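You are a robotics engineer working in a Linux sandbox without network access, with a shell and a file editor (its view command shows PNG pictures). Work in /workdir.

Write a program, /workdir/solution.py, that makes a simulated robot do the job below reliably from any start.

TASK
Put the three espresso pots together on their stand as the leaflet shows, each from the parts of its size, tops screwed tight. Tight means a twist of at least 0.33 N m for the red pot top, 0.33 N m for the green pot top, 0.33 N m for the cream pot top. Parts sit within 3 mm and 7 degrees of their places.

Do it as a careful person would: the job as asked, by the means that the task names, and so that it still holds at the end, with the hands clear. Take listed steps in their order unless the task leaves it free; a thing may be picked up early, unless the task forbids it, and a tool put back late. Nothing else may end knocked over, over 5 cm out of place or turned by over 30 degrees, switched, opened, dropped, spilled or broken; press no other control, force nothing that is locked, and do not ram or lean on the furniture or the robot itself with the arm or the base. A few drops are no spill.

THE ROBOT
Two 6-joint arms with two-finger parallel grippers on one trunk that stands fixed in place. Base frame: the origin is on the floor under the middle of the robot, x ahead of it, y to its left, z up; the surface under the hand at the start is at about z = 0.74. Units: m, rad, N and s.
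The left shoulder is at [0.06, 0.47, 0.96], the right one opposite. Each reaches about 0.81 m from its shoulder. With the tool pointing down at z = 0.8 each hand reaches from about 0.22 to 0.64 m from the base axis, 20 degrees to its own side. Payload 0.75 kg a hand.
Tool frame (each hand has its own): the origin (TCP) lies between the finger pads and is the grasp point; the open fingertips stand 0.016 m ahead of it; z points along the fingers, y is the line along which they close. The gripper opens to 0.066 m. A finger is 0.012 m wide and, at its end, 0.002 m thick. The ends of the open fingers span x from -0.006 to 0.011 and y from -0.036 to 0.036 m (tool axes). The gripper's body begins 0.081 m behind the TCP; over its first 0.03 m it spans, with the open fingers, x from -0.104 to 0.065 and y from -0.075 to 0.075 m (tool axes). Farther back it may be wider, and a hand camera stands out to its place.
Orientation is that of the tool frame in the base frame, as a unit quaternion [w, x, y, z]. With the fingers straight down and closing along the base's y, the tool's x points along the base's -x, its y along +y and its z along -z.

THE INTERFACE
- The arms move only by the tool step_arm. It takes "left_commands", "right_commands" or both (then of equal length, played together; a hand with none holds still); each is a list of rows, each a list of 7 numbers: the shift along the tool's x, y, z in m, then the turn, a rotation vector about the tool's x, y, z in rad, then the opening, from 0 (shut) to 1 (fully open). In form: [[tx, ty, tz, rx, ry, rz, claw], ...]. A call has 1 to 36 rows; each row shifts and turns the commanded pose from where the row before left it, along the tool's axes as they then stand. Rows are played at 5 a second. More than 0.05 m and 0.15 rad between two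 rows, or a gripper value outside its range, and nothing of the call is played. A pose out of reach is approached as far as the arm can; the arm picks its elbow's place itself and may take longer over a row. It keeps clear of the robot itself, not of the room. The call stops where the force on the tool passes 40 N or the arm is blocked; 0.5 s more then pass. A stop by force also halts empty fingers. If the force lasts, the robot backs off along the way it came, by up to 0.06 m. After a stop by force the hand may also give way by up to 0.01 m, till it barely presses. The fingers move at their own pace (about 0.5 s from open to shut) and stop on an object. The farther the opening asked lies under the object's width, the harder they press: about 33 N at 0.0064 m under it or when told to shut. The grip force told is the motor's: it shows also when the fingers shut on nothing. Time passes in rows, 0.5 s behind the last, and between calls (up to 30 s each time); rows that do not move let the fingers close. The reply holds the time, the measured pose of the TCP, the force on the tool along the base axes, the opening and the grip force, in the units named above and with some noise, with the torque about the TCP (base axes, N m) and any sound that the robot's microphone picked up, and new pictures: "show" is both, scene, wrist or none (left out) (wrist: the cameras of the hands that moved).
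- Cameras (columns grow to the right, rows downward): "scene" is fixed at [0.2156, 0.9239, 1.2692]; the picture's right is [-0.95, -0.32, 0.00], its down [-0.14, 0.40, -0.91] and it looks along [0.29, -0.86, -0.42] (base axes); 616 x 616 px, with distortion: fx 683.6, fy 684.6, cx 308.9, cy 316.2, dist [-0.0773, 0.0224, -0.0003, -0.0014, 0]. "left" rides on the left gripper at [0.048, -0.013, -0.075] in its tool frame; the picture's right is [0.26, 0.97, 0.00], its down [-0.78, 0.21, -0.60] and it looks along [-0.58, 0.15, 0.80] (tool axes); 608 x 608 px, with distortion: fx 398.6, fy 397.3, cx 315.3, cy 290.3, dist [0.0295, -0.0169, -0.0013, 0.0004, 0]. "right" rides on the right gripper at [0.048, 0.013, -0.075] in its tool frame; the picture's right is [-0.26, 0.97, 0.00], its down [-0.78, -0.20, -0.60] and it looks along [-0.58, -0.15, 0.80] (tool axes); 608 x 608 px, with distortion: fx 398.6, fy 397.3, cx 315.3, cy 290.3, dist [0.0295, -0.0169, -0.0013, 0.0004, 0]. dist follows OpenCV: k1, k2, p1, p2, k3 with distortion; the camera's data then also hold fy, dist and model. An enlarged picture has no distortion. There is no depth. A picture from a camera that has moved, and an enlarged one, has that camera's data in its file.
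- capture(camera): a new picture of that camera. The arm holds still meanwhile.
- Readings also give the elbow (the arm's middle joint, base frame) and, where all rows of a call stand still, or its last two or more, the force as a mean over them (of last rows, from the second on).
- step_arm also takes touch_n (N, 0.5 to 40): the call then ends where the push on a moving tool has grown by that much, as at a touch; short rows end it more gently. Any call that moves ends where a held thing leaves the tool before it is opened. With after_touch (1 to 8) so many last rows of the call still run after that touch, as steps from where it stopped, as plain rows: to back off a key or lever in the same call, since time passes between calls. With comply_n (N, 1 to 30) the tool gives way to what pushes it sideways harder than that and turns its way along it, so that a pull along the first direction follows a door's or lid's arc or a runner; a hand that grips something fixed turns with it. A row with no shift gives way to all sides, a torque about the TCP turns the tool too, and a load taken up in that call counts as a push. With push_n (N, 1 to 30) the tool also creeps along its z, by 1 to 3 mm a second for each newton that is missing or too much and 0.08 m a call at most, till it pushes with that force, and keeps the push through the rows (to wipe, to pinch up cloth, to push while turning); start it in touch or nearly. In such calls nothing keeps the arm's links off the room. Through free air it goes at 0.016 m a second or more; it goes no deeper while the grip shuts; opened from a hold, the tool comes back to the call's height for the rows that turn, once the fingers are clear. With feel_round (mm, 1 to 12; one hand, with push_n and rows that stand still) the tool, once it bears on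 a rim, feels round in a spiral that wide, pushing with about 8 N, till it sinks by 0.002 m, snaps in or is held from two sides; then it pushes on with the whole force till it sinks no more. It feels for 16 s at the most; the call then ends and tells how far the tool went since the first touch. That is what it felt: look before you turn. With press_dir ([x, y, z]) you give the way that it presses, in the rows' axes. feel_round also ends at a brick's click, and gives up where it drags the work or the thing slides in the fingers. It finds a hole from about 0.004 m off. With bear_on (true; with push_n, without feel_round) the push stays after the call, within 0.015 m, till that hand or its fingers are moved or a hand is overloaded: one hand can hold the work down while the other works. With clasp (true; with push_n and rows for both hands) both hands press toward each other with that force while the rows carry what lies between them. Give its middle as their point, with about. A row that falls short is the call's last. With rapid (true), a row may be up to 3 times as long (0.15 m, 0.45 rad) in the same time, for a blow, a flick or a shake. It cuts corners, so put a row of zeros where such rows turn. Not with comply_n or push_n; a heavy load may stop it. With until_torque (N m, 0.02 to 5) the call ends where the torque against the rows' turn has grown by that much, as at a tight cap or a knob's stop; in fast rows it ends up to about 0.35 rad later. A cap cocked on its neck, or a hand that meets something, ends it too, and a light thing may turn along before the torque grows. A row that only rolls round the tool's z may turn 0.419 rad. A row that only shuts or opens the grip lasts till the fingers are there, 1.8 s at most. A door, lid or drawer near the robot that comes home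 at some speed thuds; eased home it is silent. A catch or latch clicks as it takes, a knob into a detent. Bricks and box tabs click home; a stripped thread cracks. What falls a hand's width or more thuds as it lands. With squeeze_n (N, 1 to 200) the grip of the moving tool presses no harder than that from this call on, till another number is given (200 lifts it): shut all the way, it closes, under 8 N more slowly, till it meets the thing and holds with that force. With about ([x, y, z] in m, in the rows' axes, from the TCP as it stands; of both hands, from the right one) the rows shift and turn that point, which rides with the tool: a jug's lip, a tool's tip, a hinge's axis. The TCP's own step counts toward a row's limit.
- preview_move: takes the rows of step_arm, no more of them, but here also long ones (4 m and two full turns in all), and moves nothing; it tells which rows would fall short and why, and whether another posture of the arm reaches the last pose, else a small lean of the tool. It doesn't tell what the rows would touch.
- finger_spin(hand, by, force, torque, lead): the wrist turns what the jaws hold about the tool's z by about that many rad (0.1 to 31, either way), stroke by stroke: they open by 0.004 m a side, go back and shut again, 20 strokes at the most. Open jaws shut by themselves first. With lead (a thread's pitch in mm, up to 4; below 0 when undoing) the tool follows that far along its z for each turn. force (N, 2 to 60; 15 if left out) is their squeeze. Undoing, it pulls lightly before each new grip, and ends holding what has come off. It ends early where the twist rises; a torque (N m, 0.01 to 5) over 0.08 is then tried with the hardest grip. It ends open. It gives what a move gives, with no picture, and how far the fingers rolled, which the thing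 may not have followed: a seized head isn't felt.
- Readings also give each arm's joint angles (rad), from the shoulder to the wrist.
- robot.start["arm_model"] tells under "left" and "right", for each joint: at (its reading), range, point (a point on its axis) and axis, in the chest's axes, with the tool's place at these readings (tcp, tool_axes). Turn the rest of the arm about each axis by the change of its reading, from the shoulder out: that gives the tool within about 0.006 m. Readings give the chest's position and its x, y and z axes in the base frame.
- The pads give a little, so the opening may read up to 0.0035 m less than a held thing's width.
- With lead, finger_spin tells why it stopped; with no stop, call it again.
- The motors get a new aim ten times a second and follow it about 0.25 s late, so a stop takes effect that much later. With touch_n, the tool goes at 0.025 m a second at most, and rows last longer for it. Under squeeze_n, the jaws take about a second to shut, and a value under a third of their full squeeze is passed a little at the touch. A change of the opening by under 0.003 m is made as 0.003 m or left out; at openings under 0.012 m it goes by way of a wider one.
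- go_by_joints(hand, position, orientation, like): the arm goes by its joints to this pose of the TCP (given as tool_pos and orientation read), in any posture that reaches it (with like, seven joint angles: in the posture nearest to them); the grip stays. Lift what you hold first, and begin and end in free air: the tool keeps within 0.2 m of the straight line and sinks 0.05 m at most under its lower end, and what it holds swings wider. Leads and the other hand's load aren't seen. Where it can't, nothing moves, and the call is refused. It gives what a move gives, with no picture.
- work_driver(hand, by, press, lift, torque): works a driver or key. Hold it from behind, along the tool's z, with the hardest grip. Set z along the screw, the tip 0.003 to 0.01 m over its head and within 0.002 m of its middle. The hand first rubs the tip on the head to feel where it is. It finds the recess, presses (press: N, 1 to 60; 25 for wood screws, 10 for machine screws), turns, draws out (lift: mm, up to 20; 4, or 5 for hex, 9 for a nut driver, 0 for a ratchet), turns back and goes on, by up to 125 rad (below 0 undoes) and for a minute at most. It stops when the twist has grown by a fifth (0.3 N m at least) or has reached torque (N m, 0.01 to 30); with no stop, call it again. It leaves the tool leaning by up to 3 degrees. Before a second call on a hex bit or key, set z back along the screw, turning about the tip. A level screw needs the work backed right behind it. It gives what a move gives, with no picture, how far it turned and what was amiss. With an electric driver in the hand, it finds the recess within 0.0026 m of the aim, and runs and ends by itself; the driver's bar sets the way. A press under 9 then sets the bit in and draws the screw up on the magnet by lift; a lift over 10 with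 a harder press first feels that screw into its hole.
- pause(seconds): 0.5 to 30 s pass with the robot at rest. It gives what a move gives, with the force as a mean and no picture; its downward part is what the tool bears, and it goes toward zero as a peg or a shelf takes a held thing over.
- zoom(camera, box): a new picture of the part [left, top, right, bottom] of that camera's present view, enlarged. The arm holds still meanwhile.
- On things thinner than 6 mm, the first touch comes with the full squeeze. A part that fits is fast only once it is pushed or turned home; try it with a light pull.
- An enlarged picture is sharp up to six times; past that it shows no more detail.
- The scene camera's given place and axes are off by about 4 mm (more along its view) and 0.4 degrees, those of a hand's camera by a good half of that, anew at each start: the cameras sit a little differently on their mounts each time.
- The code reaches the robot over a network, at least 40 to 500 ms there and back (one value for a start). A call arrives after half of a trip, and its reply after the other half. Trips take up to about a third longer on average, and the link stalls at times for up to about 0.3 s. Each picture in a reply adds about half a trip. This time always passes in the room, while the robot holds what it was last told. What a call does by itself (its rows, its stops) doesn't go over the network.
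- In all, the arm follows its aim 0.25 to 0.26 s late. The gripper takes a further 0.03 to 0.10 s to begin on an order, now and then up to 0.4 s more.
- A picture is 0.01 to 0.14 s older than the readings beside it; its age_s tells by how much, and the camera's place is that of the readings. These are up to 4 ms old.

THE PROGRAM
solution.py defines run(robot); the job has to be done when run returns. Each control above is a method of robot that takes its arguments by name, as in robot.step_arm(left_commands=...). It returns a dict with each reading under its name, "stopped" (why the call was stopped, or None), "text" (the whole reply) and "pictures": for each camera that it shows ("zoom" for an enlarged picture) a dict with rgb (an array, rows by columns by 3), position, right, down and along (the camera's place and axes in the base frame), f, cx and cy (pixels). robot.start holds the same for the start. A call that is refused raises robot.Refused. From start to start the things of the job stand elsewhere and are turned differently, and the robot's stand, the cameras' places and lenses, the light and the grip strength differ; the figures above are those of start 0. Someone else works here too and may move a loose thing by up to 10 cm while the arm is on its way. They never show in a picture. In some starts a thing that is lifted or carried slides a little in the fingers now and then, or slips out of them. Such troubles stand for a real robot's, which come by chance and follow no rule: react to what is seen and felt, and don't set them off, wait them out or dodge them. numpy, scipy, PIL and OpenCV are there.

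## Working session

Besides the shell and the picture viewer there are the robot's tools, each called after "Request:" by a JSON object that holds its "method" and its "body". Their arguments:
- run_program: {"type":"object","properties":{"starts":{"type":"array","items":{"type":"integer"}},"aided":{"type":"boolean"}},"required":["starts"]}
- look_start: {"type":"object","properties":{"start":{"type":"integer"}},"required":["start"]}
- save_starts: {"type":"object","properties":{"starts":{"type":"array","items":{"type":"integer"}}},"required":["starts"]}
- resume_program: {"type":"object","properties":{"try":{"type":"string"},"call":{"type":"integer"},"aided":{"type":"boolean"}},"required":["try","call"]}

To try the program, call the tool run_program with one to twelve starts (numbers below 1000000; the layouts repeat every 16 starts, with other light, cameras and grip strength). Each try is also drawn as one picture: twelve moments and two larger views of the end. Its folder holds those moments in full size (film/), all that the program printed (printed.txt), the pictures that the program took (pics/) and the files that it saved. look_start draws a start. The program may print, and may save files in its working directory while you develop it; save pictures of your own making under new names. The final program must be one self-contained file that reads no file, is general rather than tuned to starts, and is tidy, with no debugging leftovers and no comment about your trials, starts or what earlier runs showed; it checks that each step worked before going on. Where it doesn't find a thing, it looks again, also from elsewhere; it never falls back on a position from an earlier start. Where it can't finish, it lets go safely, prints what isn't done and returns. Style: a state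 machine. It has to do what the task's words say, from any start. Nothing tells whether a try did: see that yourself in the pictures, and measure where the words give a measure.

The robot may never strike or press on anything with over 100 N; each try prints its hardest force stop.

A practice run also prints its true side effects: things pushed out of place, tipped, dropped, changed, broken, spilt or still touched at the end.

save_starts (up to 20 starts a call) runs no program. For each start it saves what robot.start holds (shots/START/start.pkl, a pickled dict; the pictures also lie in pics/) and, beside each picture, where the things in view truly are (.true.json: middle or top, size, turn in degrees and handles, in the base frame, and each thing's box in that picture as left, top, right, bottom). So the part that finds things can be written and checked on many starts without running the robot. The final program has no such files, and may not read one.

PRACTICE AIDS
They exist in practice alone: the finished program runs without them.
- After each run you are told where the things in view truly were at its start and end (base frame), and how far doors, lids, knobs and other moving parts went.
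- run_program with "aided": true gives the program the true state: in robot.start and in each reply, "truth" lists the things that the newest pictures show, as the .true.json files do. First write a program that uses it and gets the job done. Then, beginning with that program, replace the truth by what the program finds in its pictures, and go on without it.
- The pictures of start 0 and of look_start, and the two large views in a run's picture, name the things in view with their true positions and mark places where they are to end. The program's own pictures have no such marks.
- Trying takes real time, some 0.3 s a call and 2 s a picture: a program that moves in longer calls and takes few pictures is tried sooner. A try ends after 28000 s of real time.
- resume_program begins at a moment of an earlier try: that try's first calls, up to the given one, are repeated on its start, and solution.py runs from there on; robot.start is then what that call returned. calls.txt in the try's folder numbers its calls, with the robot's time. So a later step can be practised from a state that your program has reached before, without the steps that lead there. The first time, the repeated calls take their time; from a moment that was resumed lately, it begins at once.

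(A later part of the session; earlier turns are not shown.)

View /workdir/v/a.png

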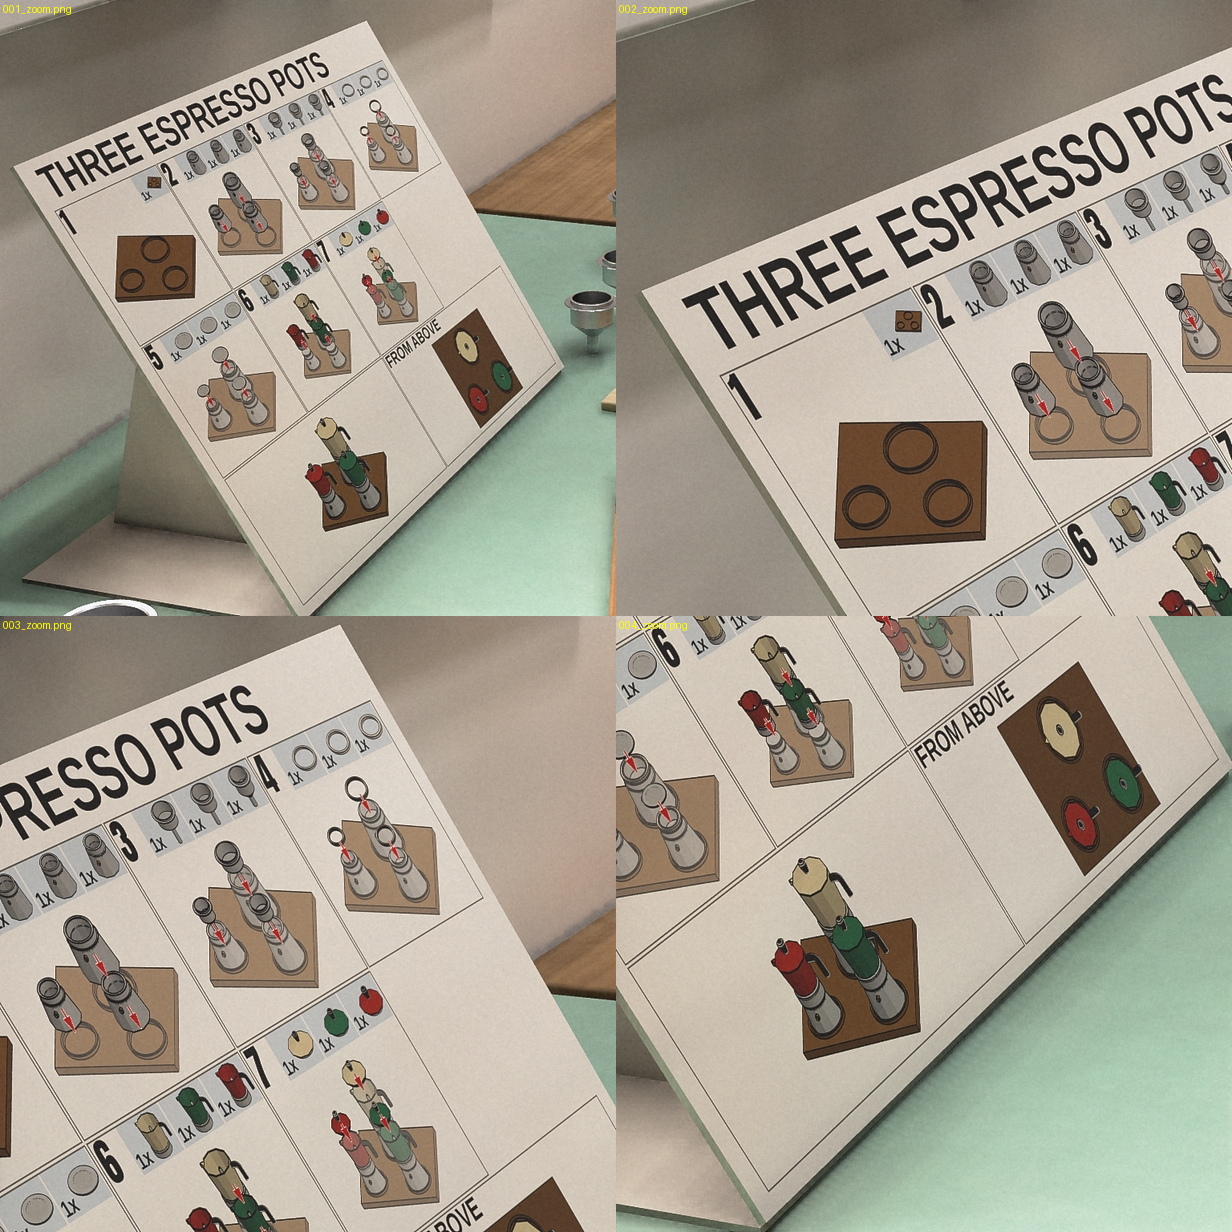

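View /workdir/v/b.png

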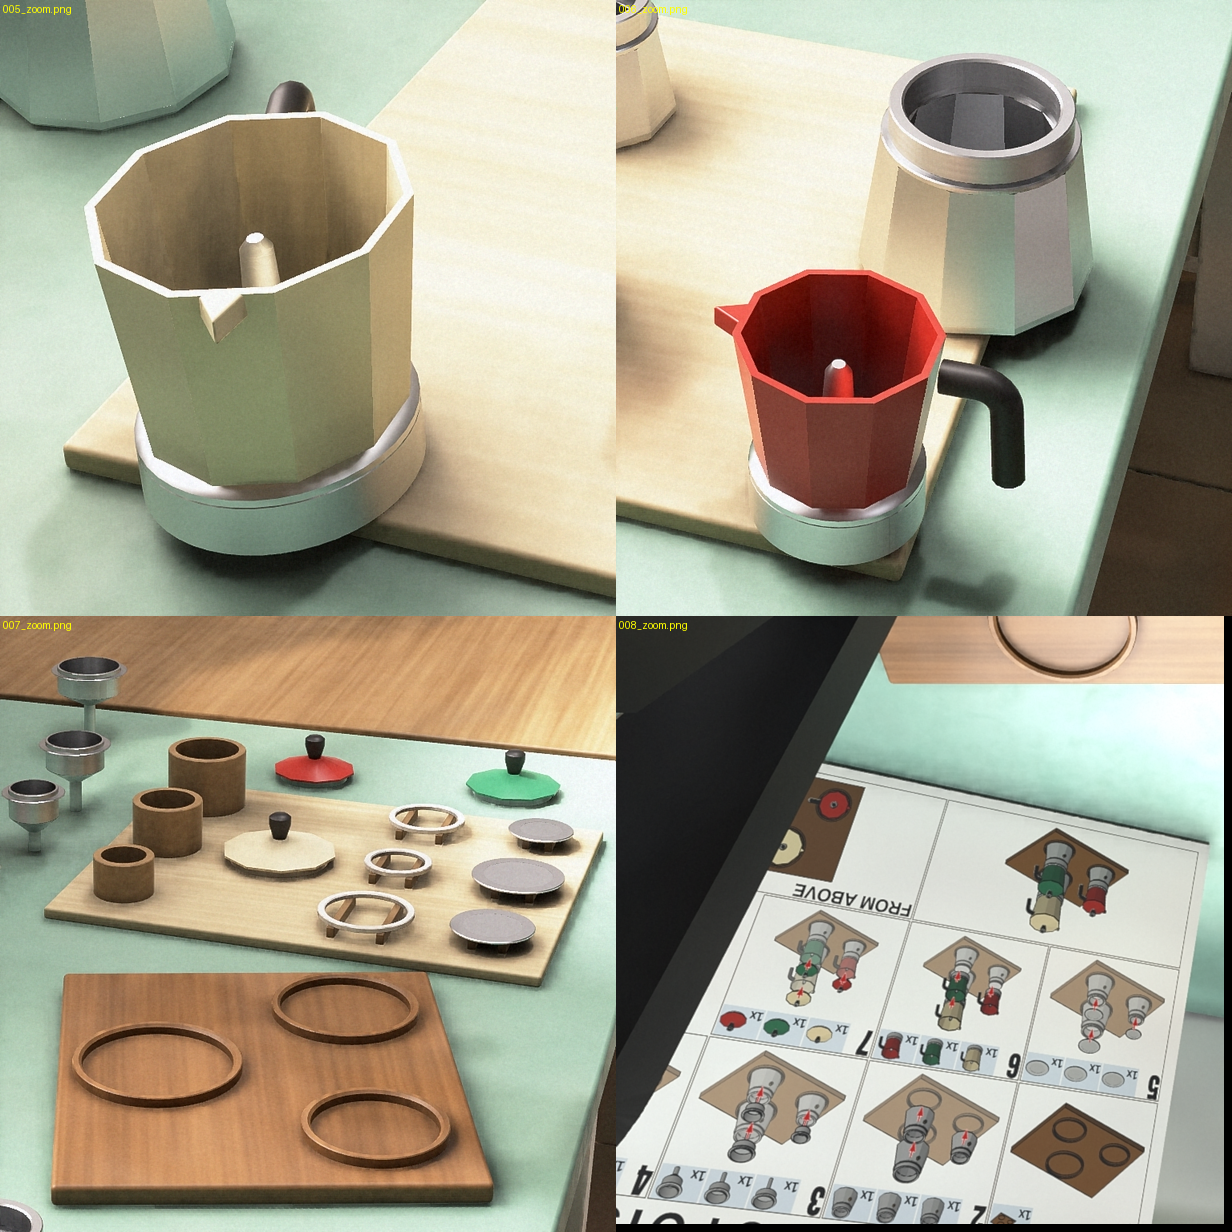

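View /workdir/v/c.png

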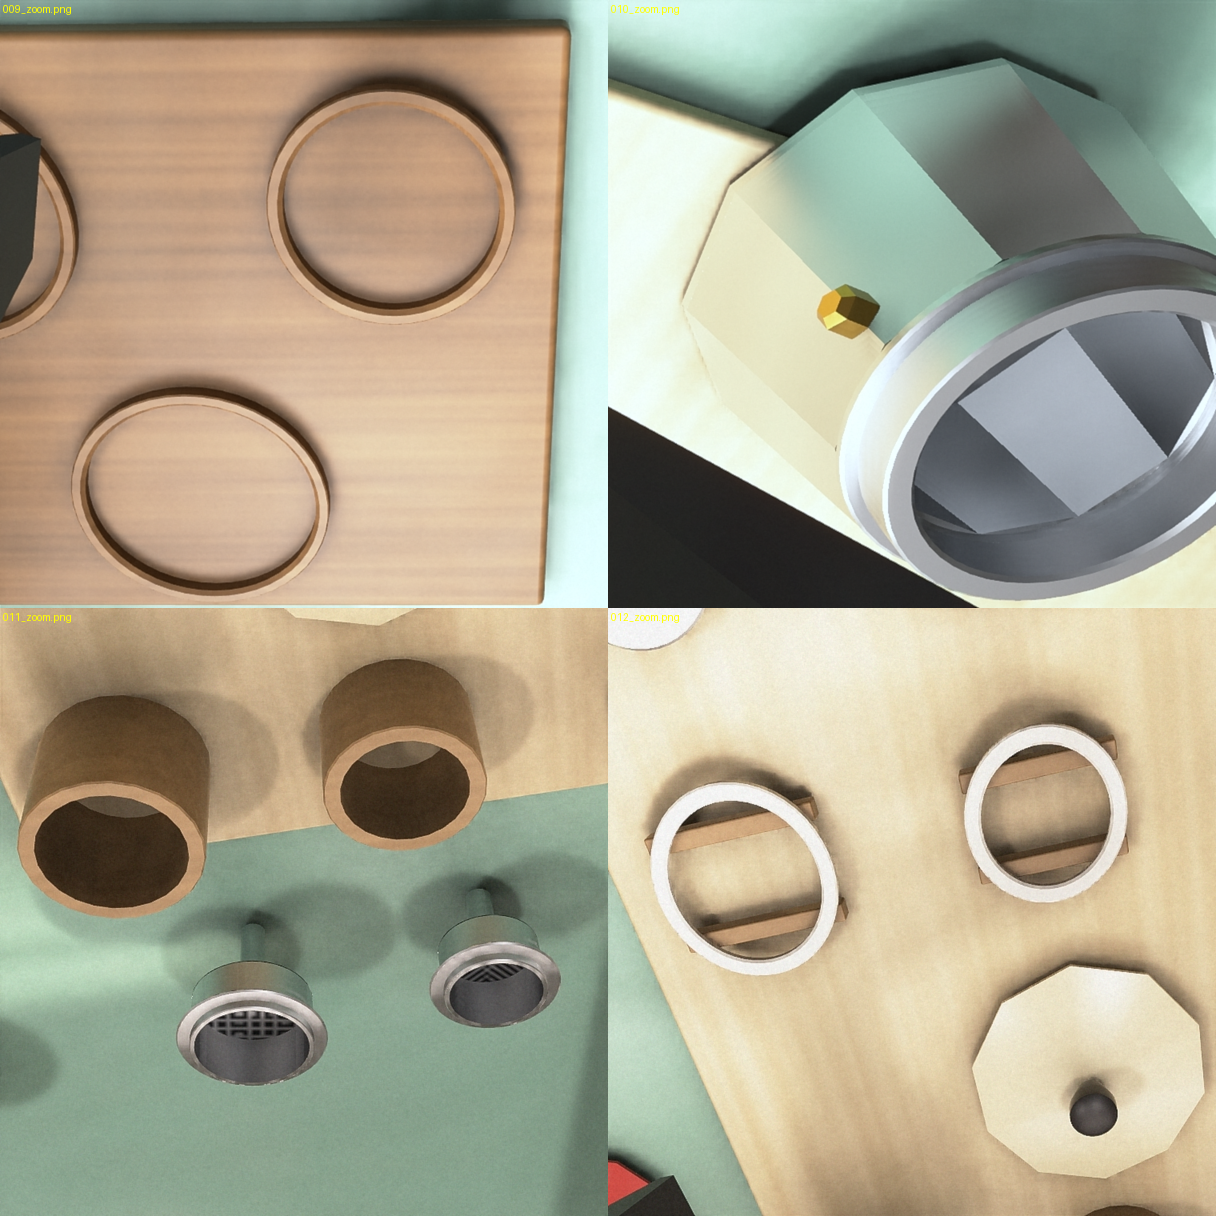

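```bash
cd /workdir; cat > solution.py <<'EOF'
import numpy as np, json, os, time
from scipy.spatial.transform import Rotation as Rot
np.set_printoptions(precision=4,suppress=True,linewidth=200)
def R_of(q): return Rot.from_quat([q[1],q[2],q[3],q[0]]).as_matrix()
def toolR(az,lean,roll=0.0):
    R0=np.diag([-1.,1,-1])
    return Rot.from_euler('z',az).as_matrix()@Rot.from_euler('y',-lean).as_matrix()@R0@Rot.from_euler('z',roll).as_matrix()
def run(robot):
    print(os.getcwd(),os.listdir('.'))
    log=open('log.jsonl','w')
    last=[robot.start]
    cmd={h:[np.array(robot.start[h+'_tool_pos']),R_of(robot.start[h+'_orientation'])] for h in('left','right')}
    def rec(tag,r):
        d={k:v for k,v in r.items() if k not in('pictures','text','truth','arm_model')}
        d['tag']=tag; d['cmd']={h:[c[0].tolist(),c[1].tolist()] for h,c in cmd.items()}
        log.write(json.dumps(d)+'\n'); log.flush(); last[0]=r
    def move(h,p,R,step=0.03,show=None,**kw):
        p0,R0=cmd[h]; p=np.array(p,float)
        w=Rot.from_matrix(R0.T@R).as_rotvec()
        n=max(1,int(np.ceil(max(np.linalg.norm(p-p0)/step,np.linalg.norm(w)/0.12))))
        rows=[];Rc=R0
        for i in range(n):
            rows.append([*(Rc.T@(p-p0)/n),*(w/n),1.0]); Rc=Rc@Rot.from_rotvec(w/n).as_matrix()
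        rows=[[float(x) for x in r] for r in rows]
        if show: kw['show']=show
        t=time.time()
        r=robot.step_arm(**{h+'_commands':rows},**kw)
        cmd[h]=[p,R]; rec('move',r)
        print(h,n,'t %.1f real %.1f'%(r['time_s'],time.time()-t),'cmd',p,'err mm',(np.array(r[h+'_tool_pos'])-p)*1e3,'rot deg',np.degrees(Rot.from_matrix(R_of(r[h+'_orientation'])@R.T).as_rotvec()).round(2),'F',r[h+'_force'],r[h+'_wrist_torque'],r['stopped'])
        return r
    rec('start',robot.start)
    for i in range(3): r=move('left',*cmd['left'])
    print(r['text'])
    p=cmd['left'][0]
    move('left',[0.40,0.02,0.95],toolR(-0.9,0))
    for i in range(2): r=move('left',*cmd['left'])
    for d in ([.001,0,0],)*4+([-.001,0,0],)*5+([0,.001,0],)*4+([0,-.001,0],)*5+([0,0,.001],)*4+([0,0,-.001],)*5:
        move('left',cmd['left'][0]+d,cmd['left'][1])
    print(robot.preview_move(left_commands=[[-0.3,0,0,0,0,0,1]])['text'])
    for h,sh in (('left',np.array([.06,.47])),('right',np.array([.06,-.47]))):
        s=1 if h=='left' else -1
        tgt=np.array([0.471,-0.042])
        az=np.arctan2(*(tgt-sh)[::-1]); u=np.array([np.cos(az),np.sin(az)]); v=np.array([-u[1],u[0]])
        for back,side,z,lean,roll in [(.12,0,.95,0,0),(.12,0,.9,0,0),(.08,0,.85,0,0),(.08,0,.85,.3,0),(.08,0,.82,.6,0),(.02,0,.82,.5,0),(.12,0.05,.9,0,.5),(.12,-0.05,.9,0,-.5),(.1,0.1,.9,0,1.2),(.1,-.1,.9,0,-1.2),(.2,0,.9,0.2,0),(.12,0,.9,0,0),(.1,0,.9,-0.2,0),(.12,0,.9,0,0)]:
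            xy=tgt-back*u+side*v
            r=move(h,[*xy,z],toolR(az,lean,roll))
            t=time.time()
            r=robot.capture(camera=h); rec('cap '+h,r)
        r=robot.capture(camera='scene'); rec('cap scene',r)
        move(h,[0.35,0.3*s,1.0],toolR(0,0))
EOF
```

```text
(no output)
```

Request:
{"method": "run_program", "body": {"starts": [0]}}

```text
start 0: the program ran to its end; ended at 97 s after 94 calls; force stops 0; side effects: none; picture: runs/003_start0/film.png
truly, at the start (base frame, m): pot stand middle [0.471, -0.042, 0.749], turned -71.0 degrees; small pot boiler middle [0.518, 0.223, 0.773], turned -152.0 degrees; small coffee basket middle [0.712, -0.334, 0.763], turned -54.0 degrees; small gasket middle [0.459, -0.348, 0.757], turned -91.0 degrees; small filter disc middle [0.377, -0.434, 0.757], turned -91.0 degrees; red pot lid middle [0.564, -0.542, 0.756], turned -92.0 degrees; medium pot boiler middle [0.761, 0.249, 0.769], turned 99.0 degrees; medium coffee basket middle [0.712, -0.418, 0.767], turned 77.0 degrees; medium gasket middle [0.457, -0.436, 0.757], turned -91.0 degrees; medium filter disc middle [0.38, -0.258, 0.757], turned -91.0 degrees; green pot lid middle [0.414, -0.554, 0.756], turned 140.0 degrees; large pot boiler middle [0.358, 0.27, 0.781], turned -4.0 degrees; large coffee basket middle [0.755, -0.571, 0.771], turned 111.0 degrees; large gasket middle [0.46, -0.26, 0.757], turned -91.0 degrees; large filter disc middle [0.379, -0.346, 0.757], turned -91.0 degrees; cream pot lid middle [0.541, -0.349, 0.764], turned -91.0 degrees
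truly, at the end (base frame, m): pot stand middle [0.471, -0.042, 0.749], turned -71.0 degrees; small pot boiler middle [0.518, 0.223, 0.773], turned -152.0 degrees; small coffee basket middle [0.712, -0.334, 0.763], turned -54.0 degrees; small gasket middle [0.459, -0.348, 0.757], turned -91.0 degrees; small filter disc middle [0.377, -0.434, 0.757], turned -91.0 degrees; red pot lid middle [0.564, -0.542, 0.756], turned -92.0 degrees; medium pot boiler middle [0.761, 0.249, 0.769], turned 99.0 degrees; medium coffee basket middle [0.712, -0.418, 0.767], turned 77.0 degrees; medium gasket middle [0.457, -0.436, 0.757], turned -91.0 degrees; medium filter disc middle [0.38, -0.258, 0.757], turned -91.0 degrees; green pot lid middle [0.414, -0.554, 0.756], turned 140.0 degrees; large pot boiler middle [0.358, 0.27, 0.781], turned -4.0 degrees; large coffee basket middle [0.755, -0.571, 0.771], turned 111.0 degrees; large gasket middle [0.46, -0.26, 0.757], turned -91.0 degrees; large filter disc middle [0.379, -0.346, 0.757], turned -91.0 degrees; cream pot lid middle [0.541, -0.349, 0.764], turned -91.0 degrees
.7  1.  -8.9] rot deg [-1.26 -0.34 -0.34] F [9.3, -6.8, 0.5] [-0.16, -0.43, -0.03] None
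right 8 t 66.0 real 1.0 cmd [ 0.3879 -0.1286  0.95  ] err mm [ 5.3164 -3.9456  1.    ] rot deg [-0.29 -0.5  -0.37] F [-10.0, -11.1, -2.3] [0.23, -0.17, -0.03] None
right 2 t 67.3 real 0.5 cmd [ 0.3879 -0.1286  0.9   ] err mm [ 3.6164 -2.5456  5.7   ] rot deg [-0.09 -0.66  0.15] F [1.4, 0.5, 5.1] [-0.13, 0.25, -0.01] None
right 3 t 68.8 real 0.6 cmd [ 0.4156 -0.0997  0.85  ] err mm [ 0.811  -3.7971  3.9   ] rot deg [-0.62 -0.01  0.15] F [-10.2, -9.9, 1.0] [-0.15, 0.28, -0.05] None
right 3 t 70.3 real 0.6 cmd [ 0.4156 -0.0997  0.85  ] err mm [  0.511   -4.4971 -15.7   ] rot deg [-1.98  0.99 -0.17] F [9.9, 9.6, -4.0] [-0.09, 0.18, 0.01] None
right 3 t 71.9 real 0.6 cmd [ 0.4156 -0.0997  0.82  ] err mm [ -0.989   -5.4971 -13.9   ] rot deg [-1.8   0.88  0.05] F [8.5, 8.3, -5.8] [-0.12, 0.15, -0.03] None
right 2 t 73.2 real 0.5 cmd [ 0.4571 -0.0564  0.82  ] err mm [-0.2473 -3.9743  2.1   ] rot deg [-0.32 -0.83  0.09] F [-7.0, -8.9, 2.4] [0.06, -0.1, 0.0] None
right 6 t 75.4 real 0.8 cmd [ 0.3518 -0.0939  0.9   ] err mm [  1.3808  -4.4775 -18.4   ] rot deg [-2.03  0.38  0.32] F [1.6, -0.5, -7.6] [0.15, -0.22, 0.05] None
right 9 t 78.1 real 1.3 cmd [ 0.4239 -0.1632  0.9   ] err mm [ -3.0479  -1.3138 -13.6   ] rot deg [-1.45  0.77 -0.34] F [2.2, 2.0, -4.3] [0.12, -0.09, -0.05] None
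right 15 t 82.0 real 1.6 cmd [ 0.3296 -0.0449  0.9   ] err mm [ 1.2923 -5.1351  1.2   ] rot deg [-0.49 -0.72  0.33] F [-8.1, -12.5, -1.3] [0.24, -0.27, 0.03] None
right 20 t 87.0 real 2.0 cmd [ 0.4739 -0.1834  0.9   ] err mm [-0.0649 -2.4077 -2.1   ] rot deg [-0.57 -0.04 -0.01] F [-9.4, -6.1, -2.8] [0.12, -0.31, 0.03] None
right 11 t 90.1 real 1.3 cmd [ 0.3325 -0.1863  0.9   ] err mm [ 0.8274 -2.6427 -7.4   ] rot deg [-1.33  0.65  0.39] F [9.0, 9.1, -2.6] [-0.19, 0.25, -0.02] None
right 3 t 91.7 real 0.6 cmd [ 0.3879 -0.1286  0.9   ] err mm [-0.2836 -2.3456  2.4   ] rot deg [ 0.01 -0.62  0.25] F [-8.4, -9.2, -0.8] [0.09, -0.17, 0.06] None
right 2 t 93.1 real 0.6 cmd [ 0.4017 -0.1141  0.9   ] err mm [ 1.4637 -0.7714  1.7   ] rot deg [-0.09 -0.88  0.19] F [-11.9, -12.7, -1.1] [0.19, -0.21, -0.04] None
right 2 t 94.5 real 0.6 cmd [ 0.3879 -0.1286  0.9   ] err mm [  1.3164  -1.6456 -15.3   ] rot deg [-1.98  1.15 -0.  ] F [11.3, 11.4, -1.3] [-0.22, 0.12, 0.02] None
right 7 t 97.1 real 0.9 cmd [ 0.35 -0.3   1.  ] err mm [ 5.4  4.2 -6. ] rot deg [-0.57  0.34  0.92] F [9.9, 6.6, 0.3] [0.12, -0.28, 0.09] None
```

```bash
cd /workdir; ls runs; cat runs/003*/printed.txt | cut -c1-220
```

```text
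002_start0
003_start0
/workdir/runs/003_start0 ['.link', 'solution.py', 'printed.txt', 'pics']
left 1 t 0.8 real 0.4 cmd [ 0.2906 -0.0002  1.0469] err mm [-0.2  0.   0. ] rot deg [0. 0. 0.] F [1.0, -4.4, 2.1] [0.09, -0.06, 0.06] None
left 1 t 1.7 real 0.4 cmd [ 0.2906 -0.0002  1.0469] err mm [-0.2  0.  -0.1] rot deg [0. 0. 0.] F [0.3, -2.5, 3.0] [0.09, -0.02, 0.03] None
left 1 t 2.6 real 0.4 cmd [ 0.2906 -0.0002  1.0469] err mm [-0.1  0.  -0.1] rot deg [0. 0. 0.] F [0.9, -3.3, 1.8] [0.09, -0.05, 0.06] None
time_s: 2.6
left_tool_pos: [0.2905, -0.0002, 1.0468]
left_orientation: [-0.003, 0.001, 1.0, 0.006]
left_force: [0.9, -3.3, 1.8]
left_mean force: [1.3, -3.05, 2.15]
left_wrist_torque: [0.09, -0.05, 0.06]
left_opening: 0.0659
left_grasp_force: 0.1
left_joint angles: [1.115, 0.731, 0.0, 0.49, 0.0, 1.936, 1.114]
left_elbow: [0.1679, 0.25, 1.144]
right_tool_pos: [0.4398, -0.3578, 0.98]
right_orientation: [-0.004, 0.0, 1.0, -0.001]
right_force: [-0.2, -0.7, 0.4]
right_mean force: [-0.1, 0.37, -0.36]
right_wrist_torque: [0.06, -0.07, -0.02]
right_opening: 0.0659
right_grasp_force: 0.0
right_joint angles: [0.288, 0.155, 0.0, 1.644, 0.0, 1.351, 0.286]
right_elbow: [0.1609, -0.4399, 1.2469]
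left joints allow a turn about the tool's z of: [4.014, -1.92]
chest position: [-0.0, 0.0, 0.9601]
chest axes: [[1.0, 0.0, 0.0], [0.0, 1.0, 0.0], [0.0, 0.0, 1.0]]
left 8 t 4.9 real 1.0 cmd [0.4  0.02 0.95] err mm [-1.9  2.1  6.5] rot deg [-0.1   0.05  0.49] F [-13.1, 18.3, -4.0] [0.33, 0.26, 0.0] None
left 1 t 5.8 real 0.4 cmd [0.4  0.02 0.95] err mm [-1.4  1.9  6.3] rot deg [-0.1   0.05  0.28] F [-13.3, 16.2, -2.5] [0.29, 0.23, 0.03] None
left 1 t 6.6 real 0.8 cmd [0.4  0.02 0.95] err mm [-1.1  1.7  6.2] rot deg [-0.1   0.05  0.28] F [-12.0, 15.1, -2.8] [0.32, 0.19, 0.03] None
left 1 t 7.6 real 0.4 cmd [0.401 0.02  0.95 ] err mm [-1.5  0.9  6.1] rot deg [-0.26 -0.    0.28] F [-15.9, 19.4, -5.2] [0.02, 0.07, 0.05] None
left 1 t 8.5 real 0.4 cmd [0.402 0.02  0.95 ] err mm [-0.1 -0.1  5.8] rot deg [-0.46 -0.16  0.23] F [-15.9, 21.5, -6.3] [-0.3, -0.23, 0.04] None
left 1 t 9.3 real 0.4 cmd [0.403 0.02  0.95 ] err mm [-1.  -0.1  5.8] rot deg [-0.46 -0.16  0.23] F [-15.1, 19.7, -5.1] [-0.27, -0.24, 0.06] None
left 1 t 10.2 real 0.4 cmd [0.404 0.02  0.95 ] err mm [-0.7  0.7  5.5] rot deg [-0.46 -0.16  0.23] F [-15.3, 20.4, -6.8] [-0.29, -0.24, 0.02] None
left 1 t 11.1 real 0.4 cmd [0.403 0.02  0.95 ] err mm [0.5 0.5 6.2] rot deg [-0.46 -0.16  0.23] F [-15.3, 20.7, -5.3] [-0.31, -0.22, 0.01] None
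left 1 t 11.9 real 0.7 cmd [0.402 0.02  0.95 ] err mm [1.4 0.6 6.1] rot deg [-0.46 -0.16  0.23] F [3.1, -2.9, 4.4] [0.09, 0.04, -0.03] None
left 1 t 12.8 real 0.4 cmd [0.401 0.02  0.95 ] err mm [1.2 0.8 3.4] rot deg [-0.1   0.05  0.13] F [7.1, -8.1, 4.7] [0.31, 0.21, -0.04] None
left 1 t 13.7 real 0.4 cmd [0.4  0.02 0.95] err mm [1.  0.3 1.3] rot deg [-0.1   0.05  0.13] F [8.7, -10.0, 4.8] [0.32, 0.24, -0.03] None
left 1 t 14.6 real 0.4 cmd [0.399 0.02  0.95 ] err mm [ 1.4 -0.1  0.9] rot deg [0.   0.   0.13] F [6.6, -7.8, 5.3] [0.26, 0.21, -0.03] None
left 1 t 15.4 real 0.4 cmd [0.399 0.021 0.95 ] err mm [ 0.7 -0.7 -1.9] rot deg [0.2  0.16 0.13] F [9.2, -12.6, 4.0] [0.33, 0.26, -0.03] None
left 1 t 16.3 real 0.4 cmd [0.399 0.022 0.95 ] err mm [-0.3 -0.4 -8. ] rot deg [0.66 0.57 0.02] F [12.6, -16.7, 4.0] [0.3, 0.22, -0.01] None
left 1 t 17.2 real 0.7 cmd [0.399 0.023 0.95 ] err mm [-0.4 -0.9 -8.9] rot deg [0.81 0.63 0.13] F [13.9, -18.5, 4.1] [0.31, 0.22, 0.01] None
left 1 t 18.0 real 0.4 cmd [0.399 0.024 0.95 ] err mm [ -0.8  -1.6 -10.1] rot deg [0.86 0.73 0.13] F [14.7, -20.2, 5.6] [0.31, 0.21, -0.01] None
left 1 t 18.9 real 0.4 cmd [0.399 0.023 0.95 ] err mm [ -0.8  -0.5 -10.1] rot deg [0.86 0.73 0.13] F [13.6, -18.8, 4.8] [0.27, 0.24, 0.0] None
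left 1 t 19.8 real 0.4 cmd [0.399 0.022 0.95 ] err mm [-0.2 -0.3 -8.1] rot deg [0.66 0.57 0.13] F [-6.9, 9.2, -6.5] [-0.28, -0.22, 0.01] None
left 1 t 20.7 real 0.4 cmd [0.399 0.021 0.95 ] err mm [-0.1  0.6 -7.7] rot deg [0.66 0.57 0.13] F [-6.2, 8.4, -5.6] [-0.29, -0.21, -0.02] None
left 1 t 21.5 real 0.4 cmd [0.399 0.02  0.95 ] err mm [ 0.5  1.2 -5.1] rot deg [0.46 0.42 0.13] F [-8.6, 12.0, -6.1] [-0.29, -0.2, 0.01] None
left 1 t 22.4 real 0.7 cmd [0.399 0.019 0.95 ] err mm [ 0.6  1.1 -3.5] rot deg [0.2  0.16 0.13] F [-10.0, 14.9, -7.0] [-0.29, -0.22, -0.05] None
left 1 t 23.2 real 0.4 cmd [0.399 0.019 0.951] err mm [ 0.6  1.2 -3. ] rot deg [0.15 0.05 0.13] F [-10.6, 15.0, -7.3] [-0.28, -0.2, -0.04] None
left 1 t 24.1 real 0.4 cmd [0.399 0.019 0.952] err mm [ 0.9  0.8 -0.4] rot deg [0.05 0.1  0.13] F [-12.6, 16.0, -5.8] [-0.31, -0.23, -0.02] None
left 1 t 25.0 real 0.4 cmd [0.399 0.019 0.953] err mm [ 1.1  0.6 -0.7] rot deg [0.   0.   0.13] F [-12.6, 15.8, -5.8] [-0.27, -0.21, -0.03] None
left 1 t 25.9 real 0.4 cmd [0.399 0.019 0.954] err mm [ 0.9  0.8 -0.4] rot deg [0.   0.   0.13] F [-11.7, 16.1, -6.3] [-0.28, -0.23, -0.03] None
left 1 t 26.8 real 0.4 cmd [0.399 0.019 0.953] err mm [0.9 0.7 0.8] rot deg [0.   0.   0.13] F [-6.6, 7.9, -2.5] [-0.09, -0.06, -0.02] None
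left 1 t 27.7 real 0.7 cmd [0.399 0.019 0.952] err mm [0.8 0.7 1.7] rot deg [0.   0.   0.13] F [1.7, -1.5, 1.9] [0.17, 0.17, -0.03] None
left 1 t 28.6 real 0.4 cmd [0.399 0.019 0.951] err mm [0.9 0.5 2.6] rot deg [-0.05 -0.1   0.13] F [5.1, -6.0, 3.9] [0.33, 0.22, -0.01] None
left 1 t 29.5 real 0.4 cmd [0.399 0.019 0.95 ] err mm [0.8 0.5 3.4] rot deg [-0.05 -0.1   0.13] F [3.0, -4.3, 4.3] [0.27, 0.25, -0.04] None
left 1 t 30.4 real 0.4 cmd [0.399 0.019 0.949] err mm [0.6 0.7 0.4] rot deg [0.05 0.1  0.13] F [8.4, -10.5, 6.1] [0.29, 0.24, -0.04] None
left hand would fall short: row 1 (row 1: the arm is stretched; short by 0.289 m and 0.0 rad; no clear posture reaches the last pose from here)
left 2 t 31.6 real 0.5 cmd [0.3959 0.0516 0.95  ] err mm [ -0.9807  -1.3793 -14.4   ] rot deg [ 1.26  1.05 -0.09] F [14.4, -19.4, 2.8] [0.25, 0.2, 0.04] None
left 2 t 33.0 real 0.6 cmd [0.3959 0.0516 0.9   ] err mm [-1.3807  0.0207 -1.7   ] rot deg [ 0.25  0.26 -0.09] F [7.8, -10.1, 2.8] [0.29, 0.2, 0.03] None
left 3 t 34.5 real 0.8 cmd [0.4209 0.0204 0.85  ] err mm [-1.8204  0.7138  7.2   ] rot deg [-0.51 -0.26 -0.09] F [-15.3, 19.1, -1.8] [-0.2, -0.28, 0.0] None
left 3 t 36.1 real 0.6 cmd [0.4209 0.0204 0.85  ] err mm [ -3.1204   2.5138 -15.9   ] rot deg [ 1.43  1.46 -0.06] F [13.2, -16.6, -4.2] [0.34, 0.18, -0.03] None
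left 3 t 37.7 real 0.7 cmd [0.4209 0.0204 0.82  ] err mm [ -3.1204   3.2138 -15.8   ] rot deg [ 1.57  1.5  -0.29] F [9.8, -11.8, -6.4] [0.11, 0.19, 0.03] None
left 2 t 39.0 real 0.6 cmd [ 0.4585 -0.0264  0.82  ] err mm [-1.1801  0.2034  7.8   ] rot deg [-0.75 -0.14  0.09] F [-9.9, 12.4, 2.1] [-0.07, -0.16, 0.02] None
left 6 t 41.2 real 0.9 cmd [0.4349 0.0829 0.9   ] err mm [ -3.5721   0.121  -20.    ] rot deg [0.66 1.69 0.28] F [-0.4, -0.4, -7.2] [-0.26, -0.16, 0.05] None
left 9 t 43.9 real 1.2 cmd [0.3569 0.0203 0.9   ] err mm [ -0.5893   3.5204 -11.8   ] rot deg [ 0.85  0.76 -0.25] F [1.9, -1.6, -3.4] [0.1, 0.15, 0.0] None
left 15 t 48.0 real 2.3 cmd [0.4864 0.0986 0.9   ] err mm [-2.4833 -1.8822  5.4   ] rot deg [-0.81 -0.2   0.26] F [-18.1, 15.8, -3.4] [-0.18, -0.29, 0.01] None
left 20 t 52.9 real 2.1 cmd [ 0.3304 -0.0266  0.9   ] err mm [0.8822 0.6167 5.    ] rot deg [-0.64 -0.33 -0.26] F [-11.1, 21.0, -3.2] [-0.19, -0.13, -0.01] None
left 11 t 56.0 real 1.3 cmd [0.3458 0.114  0.9   ] err mm [ -3.7011  -0.8655 -10.4   ] rot deg [0.8  0.66 0.48] F [9.2, -12.1, -0.4] [0.28, 0.14, -0.01] None
left 3 t 57.5 real 0.6 cmd [0.3959 0.0516 0.9   ] err mm [-2.4807 -0.3793  6.5   ] rot deg [-0.76 -0.52  0.32] F [-10.6, 13.7, -2.2] [-0.11, -0.15, 0.03] None
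left 2 t 59.0 real 0.6 cmd [0.4084 0.036  0.9   ] err mm [-3.9006  1.1172  2.4   ] rot deg [-1.07 -0.65  0.34] F [-10.2, 11.1, -1.2] [-0.23, -0.13, 0.01] None
left 2 t 60.5 real 0.6 cmd [0.3959 0.0516 0.9   ] err mm [ -2.4807   0.3207 -11.1   ] rot deg [0.05 0.36 0.42] F [12.5, -16.1, -0.8] [0.16, 0.21, 0.05] None
left 10 t 63.7 real 1.2 cmd [0.35 0.3  1.  ] err mm [-3.7  1.  -8.9] rot deg [-1.26 -0.34 -0.34] F [9.3, -6.8, 0.5] [-0.16, -0.43, -0.03] None
right 8 t 66.0 real 1.0 cmd [ 0.3879 -0.1286  0.95  ] err mm [ 5.3164 -3.9456  1.    ] rot deg [-0.29 -0.5  -0.37] F [-10.0, -11.1, -2.3] [0.23, -0.17, -0.03] None
right 2 t 67.3 real 0.5 cmd [ 0.3879 -0.1286  0.9   ] err mm [ 3.6164 -2.5456  5.7   ] rot deg [-0.09 -0.66  0.15] F [1.4, 0.5, 5.1] [-0.13, 0.25, -0.01] None
right 3 t 68.8 real 0.6 cmd [ 0.4156 -0.0997  0.85  ] err mm [ 0.811  -3.7971  3.9   ] rot deg [-0.62 -0.01  0.15] F [-10.2, -9.9, 1.0] [-0.15, 0.28, -0.05] None
right 3 t 70.3 real 0.6 cmd [ 0.4156 -0.0997  0.85  ] err mm [  0.511   -4.4971 -15.7   ] rot deg [-1.98  0.99 -0.17] F [9.9, 9.6, -4.0] [-0.09, 0.18, 0.01] None
right 3 t 71.9 real 0.6 cmd [ 0.4156 -0.0997  0.82  ] err mm [ -0.989   -5.4971 -13.9   ] rot deg [-1.8   0.88  0.05] F [8.5, 8.3, -5.8] [-0.12, 0.15, -0.03] None
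right 2 t 73.2 real 0.5 cmd [ 0.4571 -0.0564  0.82  ] err mm [-0.2473 -3.9743  2.1   ] rot deg [-0.32 -0.83  0.09] F [-7.0, -8.9, 2.4] [0.06, -0.1, 0.0] None
right 6 t 75.4 real 0.8 cmd [ 0.3518 -0.0939  0.9   ] err mm [  1.3808  -4.4775 -18.4   ] rot deg [-2.03  0.38  0.32] F [1.6, -0.5, -7.6] [0.15, -0.22, 0.05] None
right 9 t 78.1 real 1.3 cmd [ 0.4239 -0.1632  0.9   ] err mm [ -3.0479  -1.3138 -13.6   ] rot deg [-1.45  0.77 -0.34] F [2.2, 2.0, -4.3] [0.12, -0.09, -0.05] None
right 15 t 82.0 real 1.6 cmd [ 0.3296 -0.0449  0.9   ] err mm [ 1.2923 -5.1351  1.2   ] rot deg [-0.49 -0.72  0.33] F [-8.1, -12.5, -1.3] [0.24, -0.27, 0.03] None
right 20 t 87.0 real 2.0 cmd [ 0.4739 -0.1834  0.9   ] err mm [-0.0649 -2.4077 -2.1   ] rot deg [-0.57 -0.04 -0.01] F [-9.4, -6.1, -2.8] [0.12, -0.31, 0.03] None
right 11 t 90.1 real 1.3 cmd [ 0.3325 -0.1863  0.9   ] err mm [ 0.8274 -2.6427 -7.4   ] rot deg [-1.33  0.65  0.39] F [9.0, 9.1, -2.6] [-0.19, 0.25, -0.02] None
right 3 t 91.7 real 0.6 cmd [ 0.3879 -0.1286  0.9   ] err mm [-0.2836 -2.3456  2.4   ] rot deg [ 0.01 -0.62  0.25] F [-8.4, -9.2, -0.8] [0.09, -0.17, 0.06] None
right 2 t 93.1 real 0.6 cmd [ 0.4017 -0.1141  0.9   ] err mm [ 1.4637 -0.7714  1.7   ] rot deg [-0.09 -0.88  0.19] F [-11.9, -12.7, -1.1] [0.19, -0.21, -0.04] None
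right 2 t 94.5 real 0.6 cmd [ 0.3879 -0.1286  0.9   ] err mm [  1.3164  -1.6456 -15.3   ] rot deg [-1.98  1.15 -0.  ] F [11.3, 11.4, -1.3] [-0.22, 0.12, 0.02] None
right 7 t 97.1 real 0.9 cmd [ 0.35 -0.3   1.  ] err mm [ 5.4  4.2 -6. ] rot deg [-0.57  0.34  0.92] F [9.9, 6.6, 0.3] [0.12, -0.28, 0.09] None
```

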